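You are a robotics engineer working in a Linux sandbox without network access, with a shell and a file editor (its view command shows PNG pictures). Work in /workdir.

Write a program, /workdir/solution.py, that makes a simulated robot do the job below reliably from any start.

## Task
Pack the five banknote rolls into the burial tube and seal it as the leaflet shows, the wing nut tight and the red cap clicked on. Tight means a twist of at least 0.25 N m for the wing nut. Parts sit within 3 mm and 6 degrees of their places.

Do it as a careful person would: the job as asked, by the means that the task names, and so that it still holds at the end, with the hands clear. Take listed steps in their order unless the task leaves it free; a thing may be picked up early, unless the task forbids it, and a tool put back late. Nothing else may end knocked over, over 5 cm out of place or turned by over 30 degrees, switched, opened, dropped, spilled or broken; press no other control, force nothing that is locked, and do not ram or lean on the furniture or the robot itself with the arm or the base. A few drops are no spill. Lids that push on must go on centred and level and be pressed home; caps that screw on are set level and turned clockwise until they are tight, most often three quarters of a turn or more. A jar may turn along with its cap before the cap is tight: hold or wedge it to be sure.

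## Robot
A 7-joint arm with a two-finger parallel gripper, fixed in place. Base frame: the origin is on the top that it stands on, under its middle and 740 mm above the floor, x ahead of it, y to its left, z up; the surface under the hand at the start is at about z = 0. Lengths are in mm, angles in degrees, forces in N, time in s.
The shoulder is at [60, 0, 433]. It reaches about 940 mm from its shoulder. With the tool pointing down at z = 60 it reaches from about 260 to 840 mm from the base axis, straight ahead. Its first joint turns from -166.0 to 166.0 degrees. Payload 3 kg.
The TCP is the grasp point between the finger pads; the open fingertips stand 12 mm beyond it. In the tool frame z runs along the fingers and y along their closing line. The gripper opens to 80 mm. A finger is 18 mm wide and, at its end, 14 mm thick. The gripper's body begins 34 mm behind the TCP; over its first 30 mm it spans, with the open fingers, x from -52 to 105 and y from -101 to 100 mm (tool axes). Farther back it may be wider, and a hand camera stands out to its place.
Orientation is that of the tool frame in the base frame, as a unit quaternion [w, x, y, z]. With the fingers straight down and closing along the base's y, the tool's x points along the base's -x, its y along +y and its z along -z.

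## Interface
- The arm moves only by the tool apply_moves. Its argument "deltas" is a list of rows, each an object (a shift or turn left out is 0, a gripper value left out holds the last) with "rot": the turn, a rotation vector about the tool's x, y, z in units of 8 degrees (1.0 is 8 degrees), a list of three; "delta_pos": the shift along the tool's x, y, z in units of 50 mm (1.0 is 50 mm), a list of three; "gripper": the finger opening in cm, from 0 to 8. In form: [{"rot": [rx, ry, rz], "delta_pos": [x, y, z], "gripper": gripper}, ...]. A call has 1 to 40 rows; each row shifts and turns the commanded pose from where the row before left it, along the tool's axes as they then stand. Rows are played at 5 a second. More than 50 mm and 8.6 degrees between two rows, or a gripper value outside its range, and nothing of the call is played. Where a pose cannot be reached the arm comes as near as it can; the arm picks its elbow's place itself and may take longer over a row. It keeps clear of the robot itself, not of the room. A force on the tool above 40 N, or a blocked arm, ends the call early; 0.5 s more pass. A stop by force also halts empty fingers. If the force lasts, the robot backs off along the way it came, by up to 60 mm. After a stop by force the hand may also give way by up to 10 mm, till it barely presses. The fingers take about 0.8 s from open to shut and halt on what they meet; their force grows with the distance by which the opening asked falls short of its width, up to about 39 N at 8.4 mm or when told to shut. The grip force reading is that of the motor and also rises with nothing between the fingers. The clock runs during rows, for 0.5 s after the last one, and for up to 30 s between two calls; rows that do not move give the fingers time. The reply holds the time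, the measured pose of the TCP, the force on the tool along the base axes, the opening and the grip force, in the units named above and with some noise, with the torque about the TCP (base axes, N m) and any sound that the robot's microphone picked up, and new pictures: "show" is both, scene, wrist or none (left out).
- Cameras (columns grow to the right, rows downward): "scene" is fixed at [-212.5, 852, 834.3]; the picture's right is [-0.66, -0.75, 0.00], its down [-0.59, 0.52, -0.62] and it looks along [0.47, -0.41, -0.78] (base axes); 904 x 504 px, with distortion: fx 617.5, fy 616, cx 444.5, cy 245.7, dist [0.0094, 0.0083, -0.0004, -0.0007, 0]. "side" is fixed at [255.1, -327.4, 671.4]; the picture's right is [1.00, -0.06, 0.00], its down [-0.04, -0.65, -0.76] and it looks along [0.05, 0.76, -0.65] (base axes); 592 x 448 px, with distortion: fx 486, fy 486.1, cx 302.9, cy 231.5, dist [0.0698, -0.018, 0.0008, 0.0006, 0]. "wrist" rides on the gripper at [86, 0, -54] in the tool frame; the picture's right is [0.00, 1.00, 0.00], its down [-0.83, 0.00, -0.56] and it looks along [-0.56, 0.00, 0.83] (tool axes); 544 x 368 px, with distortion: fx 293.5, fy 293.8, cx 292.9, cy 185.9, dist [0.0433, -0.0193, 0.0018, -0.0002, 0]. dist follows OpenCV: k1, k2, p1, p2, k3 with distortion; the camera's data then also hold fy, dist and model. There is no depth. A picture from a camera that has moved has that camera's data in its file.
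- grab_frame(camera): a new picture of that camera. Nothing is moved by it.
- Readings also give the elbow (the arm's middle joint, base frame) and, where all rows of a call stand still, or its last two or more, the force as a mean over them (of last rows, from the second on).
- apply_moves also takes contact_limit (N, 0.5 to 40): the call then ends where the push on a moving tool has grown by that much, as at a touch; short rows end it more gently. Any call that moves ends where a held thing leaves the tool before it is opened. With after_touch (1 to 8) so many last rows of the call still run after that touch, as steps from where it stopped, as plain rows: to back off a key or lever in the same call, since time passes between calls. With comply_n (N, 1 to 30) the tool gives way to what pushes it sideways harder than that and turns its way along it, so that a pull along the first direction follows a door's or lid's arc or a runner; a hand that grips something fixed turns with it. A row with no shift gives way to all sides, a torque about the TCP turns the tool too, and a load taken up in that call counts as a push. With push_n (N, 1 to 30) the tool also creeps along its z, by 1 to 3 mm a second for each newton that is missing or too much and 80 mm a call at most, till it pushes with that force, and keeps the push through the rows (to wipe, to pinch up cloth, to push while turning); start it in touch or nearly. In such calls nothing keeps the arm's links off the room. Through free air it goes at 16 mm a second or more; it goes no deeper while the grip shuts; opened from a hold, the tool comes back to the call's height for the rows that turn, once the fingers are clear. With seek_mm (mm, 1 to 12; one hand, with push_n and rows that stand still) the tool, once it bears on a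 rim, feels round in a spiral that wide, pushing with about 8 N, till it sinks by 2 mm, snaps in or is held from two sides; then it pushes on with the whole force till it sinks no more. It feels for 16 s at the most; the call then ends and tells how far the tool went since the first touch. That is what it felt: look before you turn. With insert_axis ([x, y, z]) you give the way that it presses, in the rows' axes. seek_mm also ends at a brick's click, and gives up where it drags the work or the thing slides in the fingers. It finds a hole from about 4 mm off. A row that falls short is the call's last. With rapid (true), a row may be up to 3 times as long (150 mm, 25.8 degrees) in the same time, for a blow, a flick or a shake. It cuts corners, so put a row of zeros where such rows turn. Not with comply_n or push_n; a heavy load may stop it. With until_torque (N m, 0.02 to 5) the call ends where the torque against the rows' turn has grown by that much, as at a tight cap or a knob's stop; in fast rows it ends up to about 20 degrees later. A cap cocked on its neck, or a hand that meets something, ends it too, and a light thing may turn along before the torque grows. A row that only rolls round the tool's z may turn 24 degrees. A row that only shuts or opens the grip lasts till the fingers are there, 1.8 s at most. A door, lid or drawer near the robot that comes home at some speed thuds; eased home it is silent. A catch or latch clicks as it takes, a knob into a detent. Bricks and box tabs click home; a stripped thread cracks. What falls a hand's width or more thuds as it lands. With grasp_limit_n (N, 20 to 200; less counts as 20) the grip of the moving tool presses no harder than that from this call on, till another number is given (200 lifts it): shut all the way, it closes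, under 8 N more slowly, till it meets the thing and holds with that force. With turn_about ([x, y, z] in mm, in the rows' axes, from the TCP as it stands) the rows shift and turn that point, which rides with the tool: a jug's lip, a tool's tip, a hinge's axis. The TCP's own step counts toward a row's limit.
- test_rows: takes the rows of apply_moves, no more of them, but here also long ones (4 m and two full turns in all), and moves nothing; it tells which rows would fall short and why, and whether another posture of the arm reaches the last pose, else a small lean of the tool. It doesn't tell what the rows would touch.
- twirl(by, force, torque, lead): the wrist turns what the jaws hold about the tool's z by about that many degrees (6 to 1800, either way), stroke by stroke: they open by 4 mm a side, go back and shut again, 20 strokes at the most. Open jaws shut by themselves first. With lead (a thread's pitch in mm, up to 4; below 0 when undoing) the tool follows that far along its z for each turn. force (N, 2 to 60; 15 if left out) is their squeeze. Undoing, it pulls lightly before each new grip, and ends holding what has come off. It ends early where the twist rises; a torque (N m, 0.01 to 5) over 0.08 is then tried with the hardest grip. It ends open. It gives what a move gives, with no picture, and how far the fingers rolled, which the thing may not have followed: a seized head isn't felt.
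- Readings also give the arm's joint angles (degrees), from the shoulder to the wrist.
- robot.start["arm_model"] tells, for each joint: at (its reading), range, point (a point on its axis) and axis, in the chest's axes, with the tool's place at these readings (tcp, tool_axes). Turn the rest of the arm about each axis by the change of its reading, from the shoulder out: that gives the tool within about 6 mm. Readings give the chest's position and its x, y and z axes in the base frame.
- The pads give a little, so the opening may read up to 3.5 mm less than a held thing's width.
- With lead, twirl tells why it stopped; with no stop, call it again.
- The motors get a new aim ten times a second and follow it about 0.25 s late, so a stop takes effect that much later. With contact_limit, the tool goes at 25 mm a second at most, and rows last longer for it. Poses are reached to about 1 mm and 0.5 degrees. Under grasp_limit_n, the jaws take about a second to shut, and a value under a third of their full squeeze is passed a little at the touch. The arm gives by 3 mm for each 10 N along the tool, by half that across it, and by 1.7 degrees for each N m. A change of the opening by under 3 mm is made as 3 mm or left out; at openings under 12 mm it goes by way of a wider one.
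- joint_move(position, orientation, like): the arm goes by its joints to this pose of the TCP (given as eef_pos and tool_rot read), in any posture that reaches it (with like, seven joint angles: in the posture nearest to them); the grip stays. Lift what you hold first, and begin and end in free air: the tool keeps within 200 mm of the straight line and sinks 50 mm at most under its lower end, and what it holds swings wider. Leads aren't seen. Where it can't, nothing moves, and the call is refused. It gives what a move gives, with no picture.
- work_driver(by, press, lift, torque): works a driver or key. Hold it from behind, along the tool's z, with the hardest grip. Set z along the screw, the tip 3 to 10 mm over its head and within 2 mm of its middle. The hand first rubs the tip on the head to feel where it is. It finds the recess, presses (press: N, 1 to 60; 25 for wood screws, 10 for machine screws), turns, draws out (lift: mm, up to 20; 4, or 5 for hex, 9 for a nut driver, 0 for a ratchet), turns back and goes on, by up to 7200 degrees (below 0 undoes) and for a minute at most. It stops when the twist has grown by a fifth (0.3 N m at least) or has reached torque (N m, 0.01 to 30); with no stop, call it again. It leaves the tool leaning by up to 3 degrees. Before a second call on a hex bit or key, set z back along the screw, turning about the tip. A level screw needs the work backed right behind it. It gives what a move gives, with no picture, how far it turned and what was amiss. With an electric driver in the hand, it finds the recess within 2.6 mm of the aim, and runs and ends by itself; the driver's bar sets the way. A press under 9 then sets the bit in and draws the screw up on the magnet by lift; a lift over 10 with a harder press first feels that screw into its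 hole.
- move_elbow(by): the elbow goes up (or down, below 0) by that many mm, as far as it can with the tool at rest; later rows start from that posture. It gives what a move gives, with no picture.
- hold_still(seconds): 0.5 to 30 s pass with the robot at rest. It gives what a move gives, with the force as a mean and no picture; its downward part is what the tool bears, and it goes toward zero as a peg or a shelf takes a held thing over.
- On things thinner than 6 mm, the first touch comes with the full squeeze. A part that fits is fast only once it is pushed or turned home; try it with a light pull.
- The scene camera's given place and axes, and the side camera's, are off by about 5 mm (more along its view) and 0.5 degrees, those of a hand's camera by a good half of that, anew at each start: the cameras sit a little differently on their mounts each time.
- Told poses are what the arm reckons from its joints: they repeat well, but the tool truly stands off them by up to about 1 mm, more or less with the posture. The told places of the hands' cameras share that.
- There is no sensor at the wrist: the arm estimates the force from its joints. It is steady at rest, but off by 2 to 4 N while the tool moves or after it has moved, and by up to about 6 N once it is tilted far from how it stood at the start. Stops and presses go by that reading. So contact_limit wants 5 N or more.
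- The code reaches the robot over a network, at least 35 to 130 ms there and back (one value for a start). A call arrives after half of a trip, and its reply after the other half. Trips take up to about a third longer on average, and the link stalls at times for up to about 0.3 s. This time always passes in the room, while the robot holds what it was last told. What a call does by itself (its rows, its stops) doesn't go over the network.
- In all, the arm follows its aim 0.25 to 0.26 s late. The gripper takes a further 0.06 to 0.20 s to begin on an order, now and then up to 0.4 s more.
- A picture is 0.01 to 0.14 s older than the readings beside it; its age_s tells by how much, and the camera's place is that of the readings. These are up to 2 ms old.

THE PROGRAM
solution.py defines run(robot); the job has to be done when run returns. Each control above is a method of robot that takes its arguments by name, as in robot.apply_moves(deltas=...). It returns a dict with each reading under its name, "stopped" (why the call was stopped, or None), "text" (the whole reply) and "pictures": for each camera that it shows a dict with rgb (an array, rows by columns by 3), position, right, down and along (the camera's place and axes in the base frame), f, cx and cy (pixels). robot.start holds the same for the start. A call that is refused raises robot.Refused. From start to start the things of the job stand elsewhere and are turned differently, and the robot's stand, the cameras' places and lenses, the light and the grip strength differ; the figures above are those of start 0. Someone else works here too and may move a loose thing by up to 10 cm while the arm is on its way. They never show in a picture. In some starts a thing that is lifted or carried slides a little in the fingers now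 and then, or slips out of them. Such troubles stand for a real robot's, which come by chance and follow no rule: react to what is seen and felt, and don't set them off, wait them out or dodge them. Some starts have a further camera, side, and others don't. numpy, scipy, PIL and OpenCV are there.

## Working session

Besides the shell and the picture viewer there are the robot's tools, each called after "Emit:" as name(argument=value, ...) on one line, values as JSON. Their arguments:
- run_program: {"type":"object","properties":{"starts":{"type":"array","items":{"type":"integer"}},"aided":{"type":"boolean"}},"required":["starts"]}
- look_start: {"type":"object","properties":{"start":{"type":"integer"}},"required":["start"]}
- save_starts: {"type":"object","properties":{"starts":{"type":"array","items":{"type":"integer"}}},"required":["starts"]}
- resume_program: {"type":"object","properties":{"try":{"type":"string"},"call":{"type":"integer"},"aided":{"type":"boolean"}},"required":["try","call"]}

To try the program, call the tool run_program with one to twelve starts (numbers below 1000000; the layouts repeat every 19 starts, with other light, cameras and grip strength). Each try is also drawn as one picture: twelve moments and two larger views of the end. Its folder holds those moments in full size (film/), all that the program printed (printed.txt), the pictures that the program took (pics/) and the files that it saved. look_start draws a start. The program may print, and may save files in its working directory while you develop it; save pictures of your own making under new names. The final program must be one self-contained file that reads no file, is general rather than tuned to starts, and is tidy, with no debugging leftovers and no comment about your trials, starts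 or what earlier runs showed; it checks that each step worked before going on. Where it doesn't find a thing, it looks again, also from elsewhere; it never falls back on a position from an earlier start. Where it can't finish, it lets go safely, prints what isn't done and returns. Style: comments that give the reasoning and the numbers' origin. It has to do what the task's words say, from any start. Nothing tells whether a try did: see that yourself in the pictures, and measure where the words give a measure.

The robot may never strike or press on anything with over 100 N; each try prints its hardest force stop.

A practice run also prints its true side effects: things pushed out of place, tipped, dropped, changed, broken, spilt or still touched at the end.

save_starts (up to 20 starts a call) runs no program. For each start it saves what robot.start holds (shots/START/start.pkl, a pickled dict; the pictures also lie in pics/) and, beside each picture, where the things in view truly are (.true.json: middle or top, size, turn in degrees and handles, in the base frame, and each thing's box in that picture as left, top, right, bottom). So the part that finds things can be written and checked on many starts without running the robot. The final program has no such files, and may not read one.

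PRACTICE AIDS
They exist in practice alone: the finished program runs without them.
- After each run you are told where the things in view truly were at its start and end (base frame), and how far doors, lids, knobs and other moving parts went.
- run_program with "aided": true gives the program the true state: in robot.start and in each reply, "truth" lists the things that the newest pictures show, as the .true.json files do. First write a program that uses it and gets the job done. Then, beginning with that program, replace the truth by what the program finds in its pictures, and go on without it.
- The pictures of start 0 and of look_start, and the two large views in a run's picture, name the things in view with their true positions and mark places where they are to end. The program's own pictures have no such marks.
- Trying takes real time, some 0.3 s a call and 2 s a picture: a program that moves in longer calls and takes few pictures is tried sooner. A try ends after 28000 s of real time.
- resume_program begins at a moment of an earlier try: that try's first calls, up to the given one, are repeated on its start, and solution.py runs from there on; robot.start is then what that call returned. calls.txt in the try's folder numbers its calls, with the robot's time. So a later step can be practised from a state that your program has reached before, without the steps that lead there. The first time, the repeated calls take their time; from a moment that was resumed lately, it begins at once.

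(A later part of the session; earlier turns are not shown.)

```bash
cd /workdir; cat src/h_hand.py; cat w/dev.py; cat w/e26.py
```

```text
# ---------------------------------------------------------------------------------------------
# Taking parts and putting them down

# The squeeze in N: gentle for paper and for the thin cap, the gripper's full force for the rest.
FULL_SQUEEZE = 200
SQUEEZE = {"roll": 26, "cap": 26}
TOUCH = 7       # N; the force reading is off by up to 4 N while the arm moves


def unspun(found, before):
    """A round part's turn about its own axis cannot be seen, so it stays as it was taken to be."""
    if found.name in SYMMETRY:
        return found
    leaned = swing(before.T[:3, 2], found.T[:3, 2]) @ before.T
    return Thing(found.shape, pose(leaned[:3, :3], found.T[:3, 3]))


class Hands(Bench):
    def relocated(self, thing, views):
        """The thing as fresh pictures show it, close to where it was thought to be. From now till it
        is in the hand it counts as in doubt."""
        others, small, thing.doubt = self.screens(thing), thing.name in SMALL, True
        flat = min(abs(wrap(tilt_of(thing.T), 90)), abs(tilt_of(thing.T) - LYING["nut"])) < 0.5
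        slack = np.array([2, 2, 0, 0, 0, 5] if flat else [2, 2, 1, 2, 2, 4])
        found = thing
        for size in (1, 0.4) if small else ():
            found = best_motion(found, shakes(found.middle, size * slack), views, others, "fine")[1]
        found = fit(found, views, others, 1.5 * slack, (2, 1.5) if small else (5, 3.5, 2.5, 1.5))
        merit, sights = merit_of(found, views[-1:], others), evidence(found, views[-1:], others)[1]
        self.trace("relocated", thing=thing, found=found, views=views, merit=merit, sights=sights)
        if sights > 0.25 and merit < 0.7 * sure(thing.name):      # a mostly hidden thing tells nothing
            raise Trouble(f"the {thing.name} is not where it was")
        return self.suspect(thing, unspun(found, thing).T)

    def approach(self, thing, *targets, **options):
        """A move toward a part, by touch where unknown things may stand. Note it if the hand is held up."""
        if strayed(thing, self.things()):
            options["contact_limit"] = TOUCH + 1
        stopped = self.arm.move(*targets, **options)
        if norm(self.arm.tool[:3, 3] - targets[-1][:3, 3]) > (2 if stopped else 5):
            self.blocked.append((thing.middle, self.hold.width))
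            raise Trouble(f"the hand met something on the way to the {thing.name}")

    def take(self, thing, hold, berth):
        """Go over the thing, look again from two heights, grip it and lift it."""
        arm, opening, self.hold = self.arm, hold.width + hold.spare, hold
        self.travel(berth.q)
        views = [self.look(opening=80)]
        self.review(views[0], thing)
        thing = self.relocated(thing, views)
        aside = lead_in(thing, self.things())
        above = raised(aside @ thing.T @ berth.turned_by @ hold.T, 60)
        if arm.aim[2, 3] > above[2, 3] + 30:
            wide = room(np.array(between(above, arm.aim, 20, 10)), 80, self.things()).min() > 3
            self.approach(thing, above, opening=80 if wide and not strayed(thing, self.things()) else opening)
            views.append(self.look())
            self.review(views[-1], thing)
            thing = self.relocated(thing, views)
        # The plan left 1.5 mm of room; the fresh look may use up part of that.
        tool = thing.T @ berth.turned_by @ hold.T
        if room(tool[None], opening, self.things(thing))[0] < 0.8:
            tool = raised(tool, lowest_lift(tool[None], opening, self.things(thing), (0, 1.5))[0][0])
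        door = aside @ tool
        if room(np.array(between(arm.aim, door, 10, 10)), opening, self.things(thing)).min() < 0.3:
            raise Trouble(f"there is no room to take the {thing.name}")
        self.approach(thing, raised(door, min(30, arm.aim[2, 3] - door[2, 3])), opening=opening, speed=60)
        self.approach(thing, door, tool, speed=25, contact_limit=TOUCH + 1)
        arm.clicked = False
        arm.grip(0, grasp_limit_n=SQUEEZE.get(thing.name, FULL_SQUEEZE))
        self.trace("gripped", goal=tool)
        if not self.grips():
            arm.grip(opening)
            raise Trouble(f"the {thing.name} is not between the fingers")
        self.loose.remove(thing)
        self.source, self.twisted = (thing, tool), False
        self.held = Thing(thing.shape, inv(tool) @ thing.T @ berth.turned_by)
        top = raised(aside @ arm.aim, berth.top[2, 3] - door[2, 3])
        arm.glide((raised(arm.aim, 12), 40), top, speed=120, loaded=True)

    def grips(self):
        """The pads give and have grooves, so the opening may read up to 3.5 mm too little."""
        return max(1, self.hold.width - 5) < self.arm.width < self.hold.width + 3

    def study_load(self, view):
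        """Measure how the part sits in the fingers."""
        tool = self.arm.tool
        thing = self.held.moved(tool)
        if hidden(thing.skin, view.eye, self.things(), 1).mean() > 0.15:
            return      # the rod can get between the camera and the load
        found, merit = pose_in_hand(thing, view, tool, put(tool, Z * PAD))
        self.trace("in hand", thing=thing, found=unspun(found, thing), views=[view], merit=merit)
        self.twisted = merit < 0.13     # low, as the fingers hide much of it
        if self.twisted or not self.grips():
            raise Trouble(f"the {thing.name} is not seen in the hand")
        self.held = unspun(found, thing).moved(inv(tool))

    def stack_error(self, view):
        """Where this picture shows the foot and what is built on it, as a motion from where they
        are thought to be. It takes up the arm's own error in this posture."""
        group = [self.foot, self.frame] + self.built
        error = correction(group, [view], self.screens(*group), [2, 2, 0.5, 0.1, 0.1, 0.3], (4, 3, 2, 1.5))
        self.trace("stack", thing=self.foot, found=self.foot.moved(error), views=[view], group=[t.moved(error) for t in group])
        return error

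    def watch_carrier(self, view):
        """The carrier has play on the rod and turns freely. Note how a picture shows it and its
        rolls now; returns that motion."""
        error, others = self.stack_error(view), self.screens(*self.built[2:])
        group = [t.moved(error) for t in self.built[2:]]
        turns = slides(group[0].T, [0], [0], range(-20, 21))
        # A roll has play in its cup, so it counts for less.
        merit = sum(matches(t, turns, [view], others + [o for o in group if o is not t])
                    * (0.3 if t.name == "roll" else 1) for t in group)
        rough = turns[merit.argmax()]
        group = [t.moved(rough) for t in group]
        likeness, sights = evidence(group[0], [view], others + group[1:])
        if sights < 0.25 or likeness < 0.5 * sure("carrier"):
            return np.eye(4)    # with the camera's side of the hand down, it is out of view from high up
        fine = correction(group, [view], others, [0.5, 0.5, 0, 0, 0, 2], (3, 2, 1.5))
        change = inv(error) @ fine @ rough @ error
        self.trace("cups", thing=self.built[2].moved(error), found=self.built[2].moved(error @ change), views=[view], group=[t.moved(error @ change) for t in self.built[2:]], like=likeness, sights=sights, off=wrap(heading_of((change @ self.built[2].T)[:, 0]) - self.heading, 72))
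        self.built[2:] = [t.moved(change) for t in self.built[2:]]
        return change

    def aim_load(self, berth):
        """Look at the load and at its goal; returns the hand pose that would seat it."""
        view, goal = self.look(), berth.goal
        self.study_load(view)
        if goal.depth and self.held.name == "roll":
            goal.T = self.watch_carrier(view) @ goal.T
        error = self.stack_error(view) if goal.depth else np.eye(4)
        return error @ goal.T @ berth.turned_by @ inv(self.held.T)

    def bring(self, berth):
        """Bring the part down to just above where it first meets something; returns the seating pose."""
        seat, depth = self.aim_load(berth), berth.goal.depth or berth.goal.fall[1]
        way = [raised(seat, max(berth.top[2, 3] - seat[2, 3], depth + 12)), raised(seat, depth + 8)]
        if room(np.array(between(*way, 10, 10)), self.arm.width, self.things()).min() < -1:
            raise Trouble(f"there is no room for the hand with the {self.held.name}")
        self.arm.glide(*way, speed=120)
        if berth.goal.depth:
            seat = self.aim_load(berth)
            self.arm.glide(raised(seat, depth + 4), speed=30)
        return seat

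    def lower(self, berth, seat):
        """Lower the part till it is home, or as far as the hand has room. Where it catches on a
        rim, feel round for the way in."""
        arm, name, goal = self.arm, self.held.name, berth.goal
        (lift,), (clear,) = lowest_lift(seat[None], self.hold.width + 8, self.things(), goal.fall)
        if clear < -1 and goal.depth:
            raise Trouble(f"there is no room for the hand with the {name}")
        aimed = seat[:2, 3]
        for feel in (True, True, False):
            # Slowly where it enters and where it lands, as a stop comes 0.25 s late.
            inside = max(lift, arm.tool[2, 3] - seat[2, 3] - 10)
            stopped = arm.move((raised(seat, inside), 12), (raised(seat, max(lift, min(inside, 4))), 25),
                               (raised(seat, lift or -2.5), 8), contact_limit=TOUCH, loaded=True)
            self.trace("lowered", goal=seat, lift=lift)
            if not self.grips():
                raise Trouble(f"the {name} left the fingers on its way in")
            if not stopped or arm.tool[2, 3] < seat[2, 3] + max(lift + 2.5, 4 if goal.depth and name != "roll" else 6):
                return
            if not (feel and goal.depth):
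                raise Trouble(f"the {name} does not go down to its place")
            arm.move(rest=2, loaded=True, push_n=8, seek_mm=3, insert_axis=(-arm.tool[2, :3]).tolist())
            self.trace("felt", goal=seat, text=arm.reply["stopped"])
            arm.aim = arm.tool
            seat = shift((arm.tool[:3, 3] - seat[:3, 3]) * [1, 1, 0]) @ seat
            if norm(seat[:2, 3] - aimed) > 7:       # more than two spirals of 3 mm
                raise Trouble(f"the {name} slid off beside its place")

    def press(self, force, way):
        """Press straight down, slowly as the stop comes 0.25 s late, and ease off again. The arm
        gives by up to half a millimetre for each newton."""
        arm, give = self.arm, force / 2 + 2
        if not arm.move(raised(arm.aim, -way - give), speed=6, contact_limit=force, loaded=True):
            arm.move(raised(arm.aim, give), speed=25, loaded=True)
        self.trace("pressed", text=self.arm.reply["stopped"])

    def let_go(self, height):
        """Open by 4 mm a side, which frees the pads, and leave straight up."""
        arm = self.arm
        arm.grip(self.hold.width + 8)
        self.held = None
        arm.aim = arm.tool if arm.astray() else arm.aim
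        arm.glide((raised(arm.aim, 16), 40), raised(arm.aim, max(20, height - arm.aim[2, 3])))

    def back_off(self):
        """After trouble: up and clear. A load that is gone has fallen about where it was."""
        arm = self.arm
        arm.move(rest=2, loaded=True)
        if self.held and not self.grips():
            lost, self.held = self.held.moved(arm.tool), None
            self.fallen.add(lost.name)
            fall = lost.skin[:, 2].min() - self.level(lost.middle)
            self.suspect(lost, raised(lost.T, -fall))
        top = aloft(arm.tool, self.body(), self.things())
        arm.move((raised(arm.tool, 16), 40), top, speed=100)

    def trace(self, *what, **data):
        pass
import pickle, os, time
np.set_printoptions(precision=1, suppress=True, linewidth=200)
JM=0
def LOG(*a):
    with open('log.txt','a') as f: f.write(' '.join(map(str,a))+'\n')
_print=print
def print(*a): LOG(*a); _print(*a)
class Count:
    def __init__(s, r, n=0): s.r=r; s.n=n; s.start=r.start; s.Refused=r.Refused; s.truth=r.start.get('truth') or []
    def __getattr__(s, k):
        f=getattr(s.r,k)
        def g(**a):
            try: o=f(**a)
            except s.Refused as e: LOG(f'   #{s.n}+ REFUSED {k}',str(e)[:300],np.array(a.get('like',0)),np.array(a.get('position',0))); raise
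            s.n+=1
            if k=='joint_move' and (np.abs(np.array(o['joint angles'])-a['like']).max()>30 or os.environ.get('JM') or JM): LOG(f'   #{s.n} JM asked',np.array(a['like']),'got',np.array(o['joint angles']))
            t=[l for l in o['text'].split('\n') if any(w in l.lower() for w in('sound','heard','thud','click','crack'))]
            if t: print(f'   #{s.n} SOUND',t)
            if o.get('stopped'): LOG(f'   #{s.n} STOP {k}:',o['stopped'][:170])
            if o.get('truth'): s.truth=o['truth']
            return o
        return g
def _draw(view,things,others,zoom,label,size=300):
    im=(255*(view.rgb[:,:,::-1]/255.)**.75).astype(np.uint8)
    u=view.pixels(zoom.skin).clip(0,view.size); m=(u.min(0)+u.max(0))/2; s=size/2/((u.max(0)-u.min(0)).max()/2+12); o=size/2-s*m
    im=cv2.warpAffine(im,np.array([[s,0,o[0]],[0,s,o[1]]]),(size,size),flags=cv2.INTER_CUBIC)
    for t in things:
        for p in view.pixels(view.outline(t,[x for x in things if x is not t]+others)[0])*s+o: cv2.circle(im,(int(p[0]*16),int(p[1]*16)),10,(0,255,255) if t.shape.tint in('red','orange') else (0,0,255),-1,cv2.LINE_AA,4)
    cv2.putText(im,label,(3,14),0,.45,(255,255,0),1); return im
def LEAN(h): return round(float(np.degrees(np.arctan2(h.T[2,0],-h.T[2,2]))))
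def _trace(self,what,thing=None,found=None,views=None,group=None,goal=None,hold=None,**d):
    if hold: d['lean']=LEAN(hold); d['w']=float(hold.width)
    a=self.arm; n=self.robot.n; s=f"#{n} {a.reply['clock']:.0f}s {what}"
    if found is not None:
        s+=f" {found.name} d{found.middle-thing.middle} r{thing.T[:3,:3]@twist(thing.T,found.T)}"
        TT=[t for t in self.robot.truth if t['name'].split()[-1]==found.name]
        if TT: t=min(TT,key=lambda t:norm(t['centre']-found.middle)); s+=f" E{found.middle-t['centre']} t{tilt_of(found.T):.0f}/{t['tilt']}"
        cv2.imwrite(f'v{n:03d}_{what.replace(" ","")}.png',_draw(views[-1],group or [found],[],found,f'{n} {what} {found.name}'))
        v=views[-1]; pickle.dump(dict(rgb=v.rgb.astype(np.uint8),T=v.T,told=v.told,focal=v.focal,centre=v.centre,dist=v.dist,clear=v.clear,tool=a.tool,width=a.width,name=found.name,thing=thing.T,found=found.T),open(f'p{n:03d}_{what.replace(" ","")}.pkl','wb'))
    else:
        s+=f" p{a.tool[:3,3]} w{a.width} g{a.reply['grasp_force']} F{np.array(a.reply['force'])}"
        if goal is not None: s+=f" off{a.tool[:3,3]-goal[:3,3]}"
    LOG(s,' '.join(f'{k}={round(v,2) if isinstance(v,float) else v}' for k,v in d.items() if v is not None and k!='stopped'))
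Hands.trace=_trace
_persist=Job.persist
def _p(self,name,work): _persist(self,name,work); save(self,name)
Job.persist=_p
_run=run
def run(robot): _run(Count(robot))
def save(b,tag):
    st=dict(n=b.robot.n,mount=b.mount,camera=b.camera,board=b.board.T,foot=b.foot.T,leaflet=b.leaflet.T,loose=[(t.name,t.T,t.doubt) for t in b.loose],built=[(t.name,t.T,False) for t in b.built],held=b.held and (b.held.name,b.held.T),aim=b.arm.aim)
    pickle.dump(st,open(f'state{b.robot.n:03d}.pkl','wb')); LOG(f'== {tag} at call {b.robot.n}')
def restore(cls,robot,st):
    b=cls.__new__(cls); b.robot=Count(robot,st['n']); b.arm=Arm(b.robot); A=np.array
    b.mount,b.camera=A(st['mount']),A(st['camera']); b.lay_out(A(st['board'])); b.foot=Thing(FOOT,A(st['foot'])); b.leaflet=Thing(LEAFLET,A(st['leaflet']))
    b.mishaps=(Trouble,robot.Refused); b.hold=None; b.fallen=set(); b.blocked=[]; b.loose,b.built=([Thing(SHAPES[x[0]],A(x[1]),*x[2:]) for x in st[k]] for k in('loose','built')); b.held=st['held'] and Thing(SHAPES[st['held'][0]],A(st['held'][1])); b.arm.aim=A(st['aim'])
    return b
from ed import *
sub('e_','''# The ways each part can rest on a flat top: standing or on its side, and the nut also on its wing
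# tips and the rim of its hub.''','''# The ways each part can rest on a flat top: standing or on its side. The nut lies on both wing tips
# and the rim of its hub, or on its hub and one wing tip.''')
sub('i_','''# The tilts at which parts may be laid down. A disc that is let go up to 11 degrees short of standing
# on its edge rights itself; from 14 degrees on it would topple.
LAID = {"roll": [90], "cap": [90], "nut": [LYING["nut"]], **dict.fromkeys(DISCS, [96, 101, 180])}
''','''# The attitudes in which parts may be laid down. A disc that is let go up to 11 degrees short of
# standing on its edge rights itself; from 14 degrees on it would topple.
LAID = {"roll": [tipped(90)], "cap": [tipped(90)],
        "nut": [tipped(LYING["nut"])] + [tipped(90) @ spin(2, roll) for roll in (-14, 14)],
        **dict.fromkeys(DISCS, [tipped(tilt) for tilt in (96, 101, 180)])}
''')
sub('i_','[turned([tipped(tilt)], 60) for tilt in LAID.get(shape.name, ())]','[turned([R], 60) for R in LAID.get(shape.name, ())]')
sub('f_','''        self.blocked = [] ''','''        self.source = None      # that thing as it lay, and the pose of the hand that took it
        self.blocked = [] ''')
sub('h_','''        self.loose.remove(thing)
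        self.held =''','''        self.loose.remove(thing)
        self.source = thing, tool
        self.held =''')
cut('i_','''    def set_aside(self, *rather):''','''    # -- Putting it in its place''','''    def put_back(self):
        """Return the load to where it was taken. It may have twisted in the fingers in any way, so it
        is carried as if it hung straight down from them, and is let down by touch."""
        arm, (part, tool) = self.arm, self.source
        pad, down = Z * PAD, -arm.tool[2, :3]
        self.held = self.held.moved(about(pad, swing(unit(self.held.middle - pad), down)))
        arm.glide((raised(arm.tool, 16), 40), aloft(arm.tool, self.body(), self.things()), speed=60)
        top = aloft(tool, self.body(), self.things())
        found = best_posture([tool, top], self.things(), arm.q, spare=1)
        if not found:
            raise Trouble(f"there is no place to put the {part.name} down")
        self.travel(found[1][-1])
        arm.move(tool, speed=20, contact_limit=TOUCH)
        self.trace("put back", goal=tool)
        if arm.tool[2, 3] - tool[2, 3] > 2 * part.shape.radius:     # it cannot hang that low
            raise Trouble(f"something is in the way where the {part.name} was")
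        self.fallen.add(part.name)
        self.suspect(part, part.T)
        self.let_go(top[2, 3])

    def set_aside(self, *rather):
        """Put the load down at one of these goals, or else at an open place, or else back."""
        berth = self.way_to(rather) or self.stopover(self.held.shape, self.way_to, self.goals(self.held.name))
        if self.twisted or not berth:
            return self.put_back()
        thing = self.deliver(berth)
        self.suspect(thing, thing.T)

''')
sub('h_','''        if not self.grips() or merit < 0.13:        # low, as the fingers hide much of it
''','''        self.twisted = merit < 0.13     # low, as the fingers hide much of it
        if self.twisted or not self.grips():
''')
sub('h_','''        self.source = thing, tool
''','''        self.source, self.twisted = (thing, tool), False
''')
sub('f_','''        self.blocked = [] ''','''        self.twisted = False    # whether the last picture failed to show how it sits in the hand
        self.blocked = [] ''')
sub('i_','''        for attempt in range(7):''','''        for attempt in range(10):''')
sub('i_','seven attempts','ten attempts')
```

```bash
cd /workdir; cat src/f_bench.py; cat w/drop.py; cat w/lg.sh
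```

```text
# ---------------------------------------------------------------------------------------------
# The bench: what is where, and the looks that keep this up to date

# Joint moves keep above this layer, so they clear even things that were moved unseen: with the
# route's margin it is as high as the pipe, the tallest loose thing.
LOW_LAYER = Thing(Shape([box((-1500, 1500), (-1500, 1500), (-300, 102))], 500), np.eye(4))
TRAVEL_HEIGHT = 135.0

# The parts and their numbers, easiest to find first, so that each masks its edges for the harder ones.
KIT = {"pipe": 1, "lid": 1, "carrier": 1, "ring": 1, "puck": 1, "roll": 5, "cap": 1, "washer": 1, "nut": 1}

# The least merit of a find: between that of true finds (0.4 to 0.7, less for the nut and the thin
# ring) and that of the best chance match.
SURE = {"lid": 0.36, "washer": 0.32, "pipe": 0.39, "carrier": 0.3, "ring": 0.27, "nut": 0.27}


def sure(name):
    return SURE.get(name, 0.2)


class Bench:
    def __init__(self, robot):
        self.robot, self.arm = robot, Arm(robot)
        # What a step may end in: a failed check, a refused call, or a fit with nothing to go on.
        self.mishaps = (Trouble, robot.Refused, ValueError, cv2.error)
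        self.mount = np.eye(4)
        self.camera = inv(self.arm.tool) @ View(robot.start["pictures"]["wrist"]).told
        self.loose, self.built, self.fallen = [], [], set()     # the last by name
        self.held = self.hold = None        # the thing in the hand, posed in the tool frame, and how
        self.source = None      # that thing as it lay, and the pose of the hand that took it
        self.twisted = False    # whether the last picture failed to show how it sits in the hand
        self.blocked = []       # where something kept the fingers off a part, and the part's width there

    def lay_out(self, board):
        self.board, self.table = Thing(BOARD, board), Thing(TABLE, np.eye(4))
        self.frame, self.fittings, self.walls = (Thing(s, board) for s in (FRAME, FITTINGS, WALLS))
        self.foot = Thing(FOOT, board @ shift(FOOT_PLACE))
        self.leaflet = Thing(LEAFLET, board @ shift(LEAFLET_PLACE))
        self.heading = heading_of(board[:, 0])

    def things(self, *but):
        fixed = [self.table, self.board, self.frame, self.fittings, self.walls, self.foot, self.leaflet]
        return [t for t in fixed + [STAND] + self.built + self.loose if t not in but]

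    def screens(self, *but):
        """What may hide a part from the camera."""
        load = [self.held.moved(self.arm.tool)] if self.held else []
        return self.things(self.table, self.board, self.frame, self.walls, *but) + load

    def level(self, place):
        return BOARD_TOP if (np.abs(put(inv(self.board.T), place)[:2]) < BOARD_HALF).all() else 0.0

    def body(self):
        """Points all over the hand and its load, in the tool frame."""
        return np.concatenate([hand_points(self.arm.width)[::3]] + ([self.held.skin] if self.held else []))

    def suspect(self, thing, T):
        """Count a thing as loose and in doubt, at this pose."""
        self.loose = [t for t in self.loose if t is not thing] + [Thing(thing.shape, T, doubt=True)]
        return self.loose[-1]

    # -- Looking

    def travel(self, q):
        self.arm.travel(q, self.things() + [LOW_LAYER], self.body())

    def look(self, **options):
        """A picture from the hand at rest, without the fingers."""
        self.arm.move(rest=1, loaded=True, show="wrist", **options)
        view = View(self.arm.reply["pictures"]["wrist"], self.mount)
        view.clear = view.without([put(self.arm.tool, block.corners) for block in fingers(self.arm.width)], 2)
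        return view

    def look_at(self, target, distance, facing=None, period=360, lean=34):
        """A picture from that far off a point, or else from farther, heading near facing and leaning
        near lean (34 looks straight down) as far as the arm can."""
        things, screens = self.things() + [LOW_LAYER], [STAND, TRUNK, self.leaflet]
        points, options = self.body(), []
        for heading, slant in itertools.product(range(0, 360, 15), (0, 12, 24, 40)):
            T = stance(heading, lean - slant)
            eye = T @ self.camera
            T = shift(target - eye[:3, 2] * distance - eye[:3, 3]) @ T
            T = raised(T, max(0, TRAVEL_HEIGHT - put(T, points)[:, 2].min()))
            cost = slant + (0 if facing is None else 0.8 * abs(wrap(heading - facing, period)))
            cost += 60 * hidden(target[None] + 10 * Z, (T @ self.camera)[:3, 3], screens)[0]
            options.append((cost + 0.05 * norm(twist(self.arm.tool, T)), T))
        best = (np.inf, None)
        for cost, T in sorted(options, key=lambda o: o[0]):
            if cost < best[0] and gap(put(T, points), things + [TRUNK]) > 25:
                found = best_posture([T], things, self.arm.q)
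                if found and cost + found[0] < best[0]:
                    best = cost + found[0], found[1][-1]
        if best[1] is None and distance < 400:
            return self.look_at(target, 1.4 * distance, facing, period, lean)
        if best[1] is None:
            raise Trouble("no place to look from")
        self.travel(best[1])
        return self.look()

    def sweep(self, x=0.0, facing=0.0, end=380):
        """Pictures from above all along the board, each overlapping half of the last."""
        ys = np.arange(-end, end + 1, 190) * (-1 if put(inv(self.board.T), self.arm.tool[:3, 3])[1] > 0 else 1)
        views = []
        for y in ys:
            try:
                views.append(self.look_at(put(self.board.T, [x, y, 0]), 420, self.heading + facing, 180))
            except Trouble as trouble:
                print(f"One place was not looked at: {trouble}.")
        return views

    def survey(self):
        """Find the board, calibrate the hand camera on it, and find the leaflet and the parts."""
        views = [View(picture) for picture in self.robot.start["pictures"].values()]
        for bearing in (0, -50, 50, -100, 100, None):
            board = rough_board(views)
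            if board is not None:
                break
            if bearing is None:
                raise Trouble("the green board is nowhere to be seen")
            self.lay_out(shift([5000, 0, 0]))       # nothing is known: only the stand is in the way
            views.append(self.look_at(SHOULDER * [1, 1, 0] + spin(2, bearing) @ X * 380, 520))
        for least in (0.33, 0.3, 0.25):     # a true fit of the foot has a likeness of 0.4 to 0.6
            self.lay_out(board)
            views = self.sweep()
            board = rough_board(views)
            if board is None:
                break
            steps, yaws = np.arange(-21, 22, 3), np.arange(-3, 3.1, 0.75)
            board = best_motion(Thing(BOARD, board), slides(board, steps, steps, yaws), views, [])[1].T
            self.lay_out(board)
            self.find_leaflet(views)
            # Views from three sides tell the camera's own offset from the board's.
            views += [self.look_at(self.foot.middle - 40 * Z, 290, self.heading + side, lean=22)
                      for side in (-90, 0, 90)]
            self.mount, board, miss = calibrate(views, board, [STAND])
            self.lay_out(board)
            self.trace("calibrated", miss=miss, foot=str([round(evidence(self.foot, [view], [STAND])[0], 2) for view in views[-3:]]))
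            if miss < 0.5 and all(evidence(self.foot, [view], [STAND])[0] > least for view in views[-3:]):
                self.find_leaflet(views)
                self.foot = fit(self.foot, views[-3:], [], [0.6, 0.6, 0, 0, 0, 0], (2, 1.5))
                self.stock(views)
                return
        raise Trouble("the board and the foot could not be made out")

    def find_leaflet(self, views):
        """The leaflet stands behind the board, but not always at its middle."""
        motions = slides(self.leaflet.T, range(-12, 40, 4), range(-110, 111, 4), range(-8, 9, 2))
        self.leaflet = fit(best_motion(self.leaflet, motions, views, [])[1], views, [], [5, 5, 0, 0, 0, 2])

    # -- Finding

    def search(self, name, views, near=None, but=()):
        """Candidates (merit, thing) for a part that is not among the known ones, best first."""
        # A thing may have been moved by 10 cm, and one that fell may have rolled farther.
        half = 280 if name in self.fallen else 150
        region = Region(self.board.T, 340, 760) if near is None else Region(shift(near * [1, 1, 0]), half, half)
        found = [candidate for fallen in {False, name in self.fallen}
                 for candidate in self.candidates(SHAPES[name], views, region, self.screens(*but), fallen)]
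        return sorted(found, key=lambda f: -f[0])

    def decoys(self, shape, others, fallen):
        """Sets of points on the known things that could pass for a part in a picture."""
        if fallen and shape.tint:       # its colour gives it away even on top of other things
            return [t.skin for t in others if t.shape in (shape, LEAFLET)]
        marks = [joined(s.creases(20))[0] for s in FITTINGS.solids + FRAME.solids if fallen or shape.name in STEEL]
        marks += [line_points(a, b, 20)[0] for a, b in rectangle(147, 347, BOARD_TOP) if fallen]
        return ([t.skin for t in others if t not in (self.fittings, STAND)]
                + [put(self.board.T, points) for points in marks])

    def candidates(self, shape, views, region, others, fallen):
        """The best fit at each clue to a part that rests in an ordinary way, or as a fall left it."""
        masks = [view.without(self.decoys(shape, others, fallen), 3) for view in views]
        places = clues(shape, views, masks, region, (14, 6) if shape.name == "ring" else (8, 0), fallen)
        for place in places + [region.T[:3, 3]] * fallen:       # it may lean on a thing that is masked
            # Only a fall takes a part as far as the neighbour's things, some of which look like parts.
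            astray = abs(put(inv(self.board.T), place)[1]) > NEIGHBOUR and shape.name not in self.fallen
            if not astray and gap(place[None] + 20 * Z, [self.walls]) > 0:
                ways = (self.landings if fallen else self.restings)(shape.name, place)
                fits = [self.settled(merit, thing, views, others)
                        for merit, thing in poses_near(shape, place, ways, views, others, fallen)
                        if self.possible(thing, others)]
                yield from sorted(fits, key=lambda f: -f[0])[:1]

    def possible(self, thing, others):
        """Whether a find keeps out of the known things, which a falling part may have shifted a little."""
        solid = [t for t in others if t is not self.fittings or thing.name in STEEL]
        return gap(thing.middle[None], solid) > 5 and gap(thing.skin, solid) > (-8 if self.fallen else -4)

    def restings(self, name, place):
        """The ways (attitude, level) in which a part can rest about here. At the board's edge it
        may be on either side, and washer and nut may be propped on it by 15 to 35 degrees."""
        local = put(inv(self.board.T), place)[:2]
        beyond, flat = np.abs(local) - BOARD_HALF, ATTITUDES.get(name, UPRIGHT)
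        levels = [BOARD_TOP] * bool(beyond.max() < 14) + [0.0] * bool(beyond.max() > -14)
        ways = [(R, level + 3 * (name == "ring")) for level in levels for R in flat]
        if name in STEEL and -14 < beyond.max() < 25:
            sides = self.heading + np.array([90 - 90 * np.sign(local[0]), 90 * np.sign(local[1])])
            ways += [(tipped(tilt, outward) @ R, 0.0) for outward in sides[beyond > -14]
                     for tilt in (18, 30) for R in flat if R[2, 2] > 0.99]
            if name == "nut":       # on the rim of its hub and the corner of one wing
                ways += [(R, 0.0) for R in turned([tipped(32, 0)], 12)]
        return ways

    def landings(self, name, place):
        """The ways in which a fall can leave a part about here. A roll may also lie on the cups."""
        levels = [self.level(place) + 4]
        if name == "roll" and norm((place - self.foot.middle)[:2]) < 90:
            levels.append(BOARD_TOP + SEATS["carrier"] + CUP_RIM - 4)
        return list(itertools.product(tumbles(name), levels))

    def settled(self, merit, thing, views, others):
        """A find that is nearly flat, made to rest on the table, the board or the rails if it fits
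        about as well there: that is surer than the pictures' idea of its height and tilt. One that
        is tilted counts for less unless it touches what would hold it so."""
        tilt, up = tilt_of(thing.T), thing.T[:3, 2]
        rest = min((0, 90, 180, LYING.get(thing.name, 0)), key=lambda angle: abs(angle - tilt))
        fallen = thing.name in self.fallen
        props = [self.table, self.board] + ([self.frame] + others if fallen else [])
        afloat = sorted(abs(gap(thing.skin, [prop])) for prop in props)[0 if tilt > 100 else 1]
        propped = merit * np.clip(1.15 - 0.1 * afloat, 0.7, 1)
        if abs(tilt - rest) > (22 if thing.name in ("cap", "roll") else 9):
            return propped, thing
        flat = thing.moved(about(thing.middle, swing(up, tipped(rest, heading_of(up)) @ Z)))
        if rest == LYING["nut"]:        # on both wing tips
            wings, level = flat.T[:3, 0], unit(np.cross(Z, up))
            flat = flat.moved(about(thing.middle, swing(wings, level * np.sign(wings @ level))))
        ray = thing.middle - min((view.eye for view in views), key=lambda eye: norm(eye - thing.middle))
        rests = []
        for level in (0, BOARD_TOP) + (RAIL_TOP,) * (thing.name == "ring"):
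            rested = flat.moved(shift(ray / ray[2] * (level - flat.skin[:, 2].min())))
            rested = fit(rested, views, others, [2, 2, 0, 0, 0, 4], (3, 2, 1.5))
            off_board = (np.abs(put(inv(self.board.T), rested.middle)[:2]) - BOARD_HALF).max()
            borne = {0: True, BOARD_TOP: off_board < 3, RAIL_TOP: gap(rested.skin, [self.fittings]) < 1}
            if borne[level] and gap(rested.skin, [self.board, self.fittings]) > -2:
                rests.append((merit_of(rested, views, others), rested))
        return max([(max(0.75 * merit, 0.92 * propped * fallen), thing)] + rests, key=lambda r: r[0])

    def stock(self, views):
        """Take stock of the loose parts."""
        for name, count in KIT.items():
            for _ in range(min(count, 3)):
                for merit, thing in self.search(name, views) if count else ():
                    # The small parts are only guesses for now; they get a close look in their turn.
                    least = sure(name) * (0.5 if name in SMALL else 1)
                    apart = gap(thing.skin, self.loose) > -4 and gap(thing.middle[None], self.loose) > 5
                    if count and merit > least and apart:
                        self.loose.append(Thing(thing.shape, thing.T, name in SMALL or tilt_of(thing.T) > 5))
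                        count -= 1

    def review(self, view, *but):
        """Someone may have moved a thing: look nearby for those that this picture should show
        and does not."""
        for thing in [t for t in self.loose if t not in but]:
            others = self.screens(thing)
            in_sight = evidence(thing, [view], others)[1] > 0.75
            if in_sight and merit_of(thing, [view], others) < 0.5 * sure(thing.name):
                merit, found = (self.search(thing.name, [view], thing.middle, [thing]) or [(0, None)])[0]
                if merit > sure(thing.name):
                    self.suspect(thing, found.T)

# practice-only harness: lets go of parts while they are carried
class D: rng=None; left={}; pending=None; job=None; watch=None
PLAN=lambda rng: ({'ring':1,'puck':1,'carrier':1,'roll':4,'pipe':1,'lid':1,'washer':1,'nut':1,'cap':1} if rng.random()<.6 else {'pipe':1,'lid':2,'washer':2,'nut':2,'cap':2})
LIFT=0.2
def _release(job,path,k,why):
    a=job.arm; path=[a.aim]+path
    rows=[{"rot":(twist(A,B)/8).round(6).tolist(),"delta_pos":(put(inv(A),B[:3,3])/50).round(6).tolist()} for A,B in zip(path,path[1:])]+[{},{}]
    rows[k]["gripper"]=min(8,(job.hold.width+10)/10)
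    r=a.note(job.robot.apply_moves(deltas=rows[:40])); a.aim=a.tool
    a.grip(0); D.watch=job.held.name; D.seen=set()
    print(f"DROP {job.held.name} {why} #{job.robot.n} at {a.tool[:3,3].round()}")
    raise Trouble("let go on purpose")
_glide=Arm.glide
def _g(self,*t,**o):
    job=D.job
    if job and job.held and o.get('loaded') and o.get('speed')==120 and len(t)==2 and D.left.get(job.held.name,0)>0 and (job.held.name!='roll' or D.rng.random()<.5):
        D.left[job.held.name]-=1
        if D.rng.random()<LIFT:
            path=between(self.aim,t[0][0],8,8); path+=between(path[-1],t[1],24,8)
            k=int(D.rng.integers(2,len(path))); _release(job,path[:k+4],k,'in lift')
        D.pending=D.rng.uniform(.1,1)
    return _glide(self,*t,**o)
Arm.glide=_g
_travel=Arm.travel
def _t(self,goal,things,points):
    f,D.pending=D.pending,None
    if f is None or not D.job.held: return _travel(self,goal,things,points)
    way=[self.q]+list(route(self.q,goal,things,points)); L=np.cumsum([0]+[journey(a,b) for a,b in zip(way,way[1:])])
    k=min(int(np.searchsorted(L,f*L[-1])),len(way)-1); u=(f*L[-1]-L[k-1])/(L[k]-L[k-1]); q=way[k-1]+u*(way[k]-way[k-1])
    for stop in way[1:k]+[q]:
        for x in straight_legs(self.q,stop): self.leg(x)
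    n=max(1,int(np.abs(way[k]-q).max()/7)); path=[self.aim]
    for x in np.linspace(q,way[k],n+1)[1:5]: path+=between(path[-1],frames(x)[6],49,8.4)
    _release(D.job,path[1:],0,f'in travel {f:.2f}')
Arm.travel=_t
_init=Job.__init__
def _i(self,robot):
    _init(self,robot); D.job=self
    D.rng=np.random.default_rng(int(abs(robot.start['pictures']['scene']['position'][0]*1000))+SEED); D.left=PLAN(D.rng)
Job.__init__=_i
SEED=0
_note=Arm.note
def _n(self,reply):
    for t in reply.get('truth') or []:
        key=(t['name'],tuple(int(c/4) for c in t['centre']))
        if D.watch and t['name'].split()[-1]==D.watch and key not in D.seen and not D.job.held and len(D.seen)<7:
            D.seen.add(key); LOG('   TRUE',D.watch,t['centre'],'tilt',t['tilt'],'yaw',t['yaw'])
    return _note(self,reply)
Arm.note=_n
_persist2=Job.persist
def _p2(self,name,work):
    fails=[0]
    def w(attempt):
        if attempt>=D.quit+D.given.get(name,0)-D.left.get(name,0): raise KeyboardInterrupt
        return work(attempt)
    D.given=dict(D.left); D.quit=3
    try: _persist2(self,name,w)
    except KeyboardInterrupt: save(self,'gave up'); raise Trouble(f'gave up on the {name}')
    D.watch=None
Job.persist=_p2
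_back=Job.back_off
def _b(self): _back(self); save(self,'backed off')
Job.back_off=_b
for d in "$@"; do echo "=== $d"; grep -vE " (stack|cups) " /workdir/runs/$d/log.txt | sed -E 's/ r\[[^]]*\]//; s/ F\[[^]]*\]//; s/ +/ /g' | cut -c1-130; done
```

```bash
cd /workdir; cat src/c_arm.py; ls runs | tail -30
```

```text
# ---------------------------------------------------------------------------------------------
# The robot's body. Lengths and ranges are those of robot.start["arm_model"] with all joints at 0;
# the joints turn about z and y by turns. The elbow is only used as far as the straight arm, at 27 degrees.

SHOULDER = np.array([60.0, 0.0, 433.0])
LINKS = np.array([[0, 0, 0], [0, 0, 0], [0, 0, 316], [82.5, 0, 0], [-82.5, 0, 384], [0, 0, 0],
                  [-88, 0, 207]], float)
RANGES = np.array([[-164, 164], [-99, 99], [-164, 164], [27, 174], [-164, 164], [-33, 179],
                   [-209, 119]], float)

# The stand: plate, column and camera mast. Then the arm's own foot.
STAND = Thing(Shape([box((-210, 153), (-130, 215), (66, 101)), Tube(95, 0, 70),
                     Tube(38, 100, 1500, at=(-160, 170))], 40), np.eye(4))
TRUNK = Thing(Shape([Tube(76, 100, 250, at=(60, 0)), box((-100, 60), (-95, 95), (100, 235)),
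                     Tube(66, 250, 400, at=(60, 0))]), np.eye(4))

# Balls that cover the links: (joint, x, y, z, radius) in the frame behind that joint.
BALLS = np.array([
    (0, 0, -68, 0, 60), (0, 0, 0, 0, 62), (0, 0, 68, 0, 60), (0, 0, -35, -65, 60),
    (1, 0, 35, 65, 60), (1, 0, 0, 135, 60), (2, 0, 0, -110, 60), (2, 25, 20, -55, 60),
    (3, 0, 58, 0, 56), (3, 0, 0, 0, 58), (3, 0, -58, 0, 56), (3, -50, -25, 50, 60),
    (4, 0, 0, -275, 60), (4, 0, 10, -220, 60), (4, 0, 48, -175, 48), (4, 0, 75, -130, 42),
    (4, 0, 85, -90, 42), (4, 0, 85, -48, 46), (4, 0, 80, 0, 53), (4, 0, 35, 0, 55),
    (5, 0, -8, 0, 53), (5, -45, 0, 0, 52), (5, -88, 0, -40, 49), (5, -88, 0, -5, 49),
    (5, -88, 0, 35, 48), (6, 0, 0, -135, 49), (6, 16, -62, -124, 29), (6, -16, -62, -124, 29),
    (6, 0, 62, -113, 16), (6, 0, 90, -113, 16),
    (6, 0, -72, -68, 42), (6, 0, 0, -68, 42), (6, 0, 72, -68, 42), (6, 92, 0, -66, 24),
    (6, -38, 0, -62, 26), (6, 0, 45, -10, 24), (6, 0, -45, -10, 24)], float)
UPPER_ARM, FOREARM, WRIST, HAND = slice(0, 8), slice(8, 17), slice(17, 30), slice(30, None)


def lattice(block, pitch):
    """Points all over a block of eight corners that are listed as by box()."""
    c = block.corners.reshape(2, 2, 2, 3)
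    counts = [int(np.ceil(norm(np.diff(c, axis=k), axis=-1).max() / pitch)) + 1 for k in range(3)]
    weights = [np.c_[np.linspace(1, 0, n), np.linspace(0, 1, n)] for n in counts]
    outer = np.ones(counts, bool)
    outer[1:-1, 1:-1, 1:-1] = False
    return np.einsum("ia,jb,kc,abcd->ijkd", *weights, c)[outer]


def fingers(opening):
    """Tip, slanting shank and root of both fingers, in the tool frame."""
    pieces = [((-9, 9), [(0, 12), (0, -3.5), (14, 12), (14, -3.5)]),
              ((-10, 10), [(6, -3.5), (15, -24), (15.5, -3.5), (31, -24)]),
              ((-10.5, 10.5), [(12, -24), (12, -34), (31, -24), (31, -34)])]
    return [Block([(x, side * (opening / 2 + out), z) for x in xs for out, z in outline])
            for side in (1, -1) for xs, outline in pieces]


# The palm, the box on its back, the camera and its stalk.
HAND_BODY = np.concatenate([lattice(block, 7.5) for block in (
    Block([(s * x, y, z) for s in (-1, 1) for y in (-101, 101) for x, z in ((19, -34), (27, -104))]),
    box((-52, -24), (-16, 16), (-82, -42)),
    prism([(73, -64), (99, -47), (86, -86), (112, -68)], (-14, 14)),
    prism([(24, -102), (24, -87), (84, -81), (78, -68)], (-6, 6)))])


@lru_cache(maxsize=None)
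def finger_points(opening):
    return np.concatenate([lattice(block, 5.0) for block in fingers(opening)])


def hand_points(opening):
    return np.concatenate([HAND_BODY, finger_points(round(opening * 2) / 2)])


def frames(q):
    """The poses behind the seven joints, the last being the tool's; q may hold many postures."""
    q = np.asarray(q, float)
    out = np.zeros(q.shape + (4, 4))
    place, R = SHOULDER, np.eye(3)
    for i in range(7):
        place, R = place + R @ LINKS[i], R @ spin(1 if i % 2 else 2, q[..., i])
        out[..., i, :3, :3], out[..., i, :3, 3], out[..., i, 3, 3] = R, place, 1
    return out


def headroom(q):
    """Degrees left to each joint."""
    return np.minimum(q - RANGES[:, 0], RANGES[:, 1] - q)


def postures(T):
    """All postures that reach a tool pose, found in closed form for each angle of the last joint:
    that fixes the wrist's middle, whose distance gives the elbow, and so on inward."""
    q7 = np.arange(*RANGES[6], 1.5)
    F6 = T[:3, :3] @ spin(2, -q7)
    wrist = T[:3, 3] - F6 @ LINKS[6] - SHOULDER
    upper, lower = LINKS[2] + LINKS[3], LINKS[4]
    cosine = ((wrist ** 2).sum(1) - upper @ upper - lower @ lower) / (2 * norm(upper) * norm(lower))
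    found = []
    with np.errstate(invalid="ignore"):
        q4 = np.degrees(np.arccos(cosine) + np.arccos(unit(upper) @ unit(lower)))
        in4, in6 = spin(1, -q4) @ upper + lower, np.einsum("nji,nj->ni", F6, wrist)
        roll = np.degrees(np.arcsin(-in6[:, 1] / in4[:, 0]))
        for q5 in (roll, wrap(180 - roll)):
            q6 = np.arctan2(in4[:, 0] * np.cos(np.radians(q5)), in4[:, 2]) - np.arctan2(in6[:, 0], in6[:, 2])
            q6 = wrap(np.degrees(q6) - RANGES[5].mean()) + RANGES[5].mean()
            F3 = F6 @ spin(1, -q6) @ spin(2, -q5) @ spin(1, -q4)
            for s in (1, -1):
                shoulder = np.degrees([np.arctan2(s * F3[:, 1, 2], s * F3[:, 0, 2]),
                                       s * np.arccos(F3[:, 2, 2]),
                                       np.arctan2(s * F3[:, 2, 1], -s * F3[:, 2, 0])])
                found.append(np.c_[shoulder.T, q4, q5, q6, q7])
        found = np.concatenate(found)
        return found[(headroom(found) > 3).all(1)]


def follow(q, path):
    """The postures that rows along a path lead to: the arm takes the least joint motion."""
    trail = [q]
    scale = np.array([0.003] * 3 + [1.0] * 3)      # brings mm and radians to a like size
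    for T in path:
        for _ in range(2):
            F = frames(q)
            axes = np.where((np.arange(7) % 2)[:, None], F[..., :3, 1], F[..., :3, 2])
            tool = F[:, 6]
            J = np.concatenate([np.cross(axes, tool[:, None, :3, 3] - F[..., :3, 3]), axes], -1) * scale
            bend = np.cross(tool[:, :3, :3], T[:3, :3], axis=-2).sum(-1) / 2
            error = np.c_[T[:3, 3] - tool[:, :3, 3], bend] * scale
            weights = np.linalg.solve(np.swapaxes(J, 1, 2) @ J + 1e-5 * np.eye(6), error[..., None])
            q = q + np.degrees(J @ weights)[..., 0]
        trail.append(q)
    return np.stack(trail, 1)


def arm_gap(q, things):
    """The least gap of the arm's links to the things and to the robot itself."""
    F = frames(q)[..., BALLS[:, 0].astype(int), :, :]
    P, r = np.einsum("...ij,...j->...i", F[..., :3, :3], BALLS[:, 1:4]) + F[..., :3, 3], BALLS[:, 4]
    links, outer = slice(4, HAND.start), slice(WRIST.start, None)
    least = np.minimum(gap(P[..., links, :], things, r[links]), gap(P[..., outer, :], [TRUNK], r[outer]))
    for a, b in ((UPPER_ARM, outer), (FOREARM, HAND)):
        apart = norm(P[..., a, None, :] - P[..., None, b, :], axis=-1) - r[a, None] - r[b]
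        least = np.minimum(least, apart.min((-1, -2)))
    return least


def strain(q):
    """How awkward a posture is: joints near their ends, the elbow or wrist swung out."""
    return (0.25 * (np.clip(16 - headroom(q), 0, None) ** 2).sum(-1)
            + 0.25 * np.abs(q[..., 2]) + 0.15 * np.abs(q[..., 4]) + np.clip(np.abs(q[..., 4]) - 110, 0, None))


def journey(a, b):
    """The effort of a joint move, in degrees; the last joint alone does little harm."""
    return norm((b - a) * [1, 1, 1, 1, 0.8, 0.8, 0.5], axis=-1)


ARM_MARGIN = 10.0       # the balls are generous, so the true gap is wider


def best_posture(path, things, near, spare=3.0):
    """The cost and the postures along a path of tool poses, or None where the arm can't make it
    with spare degrees left to each joint. The path begins at its tightest pose; rows retrace it
    the same way in both directions."""
    q = postures(path[0])
    if not len(q):
        return None
    q = q[np.argsort(strain(q) + 0.2 * journey(near, q))]
    _, first = np.unique((q / 14).round(), axis=0, return_index=True)
    steps = [T for A, B in zip(path, path[1:]) for T in between(A, B, 20, 10)]
    trails = follow(q[np.sort(first)[:40]], steps)
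    arrives = norm(frames(trails[:, -1])[:, 6, :3, 3] - path[-1][:3, 3], axis=1) < 1
    trails = trails[arrives & (headroom(trails).min((1, 2)) > spare)]
    if not len(trails):
        return None
    clear = arm_gap(trails, things).min(1)
    cost = strain(trails).max(1) + 0.2 * journey(near, trails[:, -1]) + 2 * np.clip(25 - clear, 0, None)
    cost[clear < ARM_MARGIN] = np.inf
    best = cost.argmin()
    return (cost[best], trails[best]) if np.isfinite(cost[best]) else None


def route(start, goal, things, points):
    """Postures to pass so that joint moves from start to goal keep the arm and the points (the
    hand and its load, in the tool frame) clear: straight, or by way of postures out of a cloud
    that lies above the straight way. Branches grow through the cloud from both ends till they meet."""
    def room(q):
        # With the margin of 22 mm, the 8 keep the hand outside the 26 that the robot insists on.
        tool = put(frames(q)[..., 6, :, :], points)
        return np.min([gap(tool, things), gap(tool, [TRUNK]) - 8, arm_gap(q, things) + 12], axis=0)

    margin = min(22.0, room(np.array([start, goal])).min() - 2)

    def free(a, b):
        way = np.linspace(a, b, int(np.abs(b - a).max() / 2.5) + 2)
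        return all(room(part).min() >= margin for part in (way[::6], way))

    if free(start, goal):
        return [goal]
    cloud = np.concatenate([follow(q[None], between(T, raised(T, 280), 20, 10))[0, 2::3]
                            for q in np.linspace(start, goal, 5) for T in [frames(q)[6]]])
    random, trees = np.random.default_rng(0), ([[start]], [[goal]])

    def length(way):        # each stop costs time too
        return journey(np.array(way[:-1]), np.array(way[1:])).sum() + 25 * len(way)

    for spread in (0, 12, 25, 40, 60, 60):
        stops = random.normal(np.repeat(cloud, 3, axis=0), spread) if spread else cloud
        stops = stops.clip(RANGES[:, 0] + 5, RANGES[:, 1] - 5)
        for tree, q in itertools.product(trees, stops[room(stops) > margin]):
            nearest = min(tree, key=lambda branch: journey(branch[-1], q))
            for branch in (tree[0], nearest):
                if free(branch[-1], q):
                    tree.append(branch + [q])
                    break
        pairs = sorted(itertools.product(*trees), key=lambda pair: journey(pair[0][-1], pair[1][-1]))[:150]
        for out, back in sorted(pairs, key=lambda pair: length(pair[0] + pair[1][::-1])):
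            if free(out[-1], back[-1]):
                return out[1:] + back[::-1][np.array_equal(out[-1], back[-1]):]
    raise Trouble("no clear way for the arm")


def straight_legs(a, b):
    """A joint move in legs that joint_move takes as they are: it allows 200 mm of bulge and
    50 mm of sag."""
    P = frames(np.linspace(a, b, 15))[:, 6, :3, 3]
    bulge = norm(P - np.linspace(P[0], P[-1], 15), axis=1).max()
    if bulge < 150 and P[:, 2].min() > min(P[0, 2], P[-1, 2]) - 30:
        return [b]
    return straight_legs(a, (a + b) / 2) + straight_legs((a + b) / 2, b)


class Arm:
    """The robot's controls in the base frame. Rows count from the commanded pose, kept in aim."""

    def __init__(self, robot):
        self.robot, self.clicked = robot, False
        self.note(robot.start)
        self.aim = self.tool

    def note(self, reply):
        w, x, y, z = reply["tool_rot"]
        self.reply, self.width = reply, reply["width"]
        self.tool = pose(Rotation.from_quat([x, y, z, w]).as_matrix(), reply["eef_pos"])
        self.q = np.array(reply["joint angles"])
        self.clicked |= bool(re.search("heard: .*(snap|click)", reply.get("text", "")))
        return reply

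    def astray(self):
        """Poses are reached to 1 mm and 0.5 degrees; more means a load or a lost aim."""
        return norm(self.tool[:3, 3] - self.aim[:3, 3]) > 1.6 or norm(twist(self.tool, self.aim)) > 0.9

    def move(self, *targets, speed=200.0, sweep=8.0, opening=None, rest=0, loaded=False, **options):
        """Straight lines through the targets at speed mm/s; a target may be a pair (pose, speed).
        Returns why the call was stopped, or None. Unless loaded, a lost aim is taken anew."""
        if not loaded and self.astray():
            self.aim = self.tool
        path = [self.aim]
        for target in targets:
            T, pace = target if isinstance(target, tuple) else (target, speed)
            path += between(path[-1], T, pace / 5, sweep)
        # Rows are played at 5 a second, 40 to a call, in units of 8 degrees, 50 mm and 1 cm.
        rows = [{"rot": (twist(A, B) / 8).round(6).tolist(),
                 "delta_pos": (put(inv(A), B[:3, 3]) / 50).round(6).tolist()}
                for A, B in zip(path, path[1:])] + [{} for _ in range(rest)]
        if opening is not None:
            rows[0]["gripper"] = float(np.clip(opening, 0, 80)) / 10
        show = options.pop("show", None)
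        for first in range(0, len(rows), 40):
            extra = {"show": show} if show and first + 40 >= len(rows) else {}
            reply = self.note(self.robot.apply_moves(deltas=rows[first:first + 40], **options, **extra))
            if reply["stopped"]:
                self.aim = self.tool
                return reply["stopped"]
        self.aim = path[-1]
        return None

    def glide(self, *targets, **options):
        """A move through free air, which has to arrive."""
        stopped = self.move(*targets, **options)
        if stopped or norm(self.tool[:3, 3] - self.aim[:3, 3]) > 5:
            raise Trouble(f"the hand did not arrive ({stopped})")

    def grip(self, opening, **options):
        self.move(opening=opening, rest=1, loaded=True, **options)

    def travel(self, goal, things, points):
        """Go to a posture by the joints, round the things."""
        for stop in route(self.q, goal, things, points):
            for q in straight_legs(self.q, stop):
                self.leg(q)

    def leg(self, q, halvings=3):
        """One joint move. A refused one is made in halves, and a refused short one by rows."""
        T = frames(q)[6]
        x, y, z, w = Rotation.from_matrix(T[:3, :3]).as_quat().tolist()
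        try:
            self.note(self.robot.joint_move(position=T[:3, 3].tolist(), orientation=[w, x, y, z],
                                            like=q.tolist()))
        except self.robot.Refused:
            if not halvings:
                return self.glide(T)
            self.leg((self.q + q) / 2, halvings - 1)
            return self.leg(q, halvings - 1)
        self.aim = self.tool if self.reply["stopped"] else T
        if self.reply["stopped"]:
            raise Trouble(f"the arm was stopped on its way ({self.reply['stopped']})")

053_start249
054_start239
054_start240
054_start248
055_start239
055_start248
056_start174
056_start175
056_start176
056_start177
056_start178
056_start179
056_start180
056_start181
056_start182
056_start183
056_start184
056_start185
057_start186
057_start187
057_start188
057_start189
057_start190
057_start191
057_start192
057_start193
057_start194
057_start195
057_start196
057_start197
```

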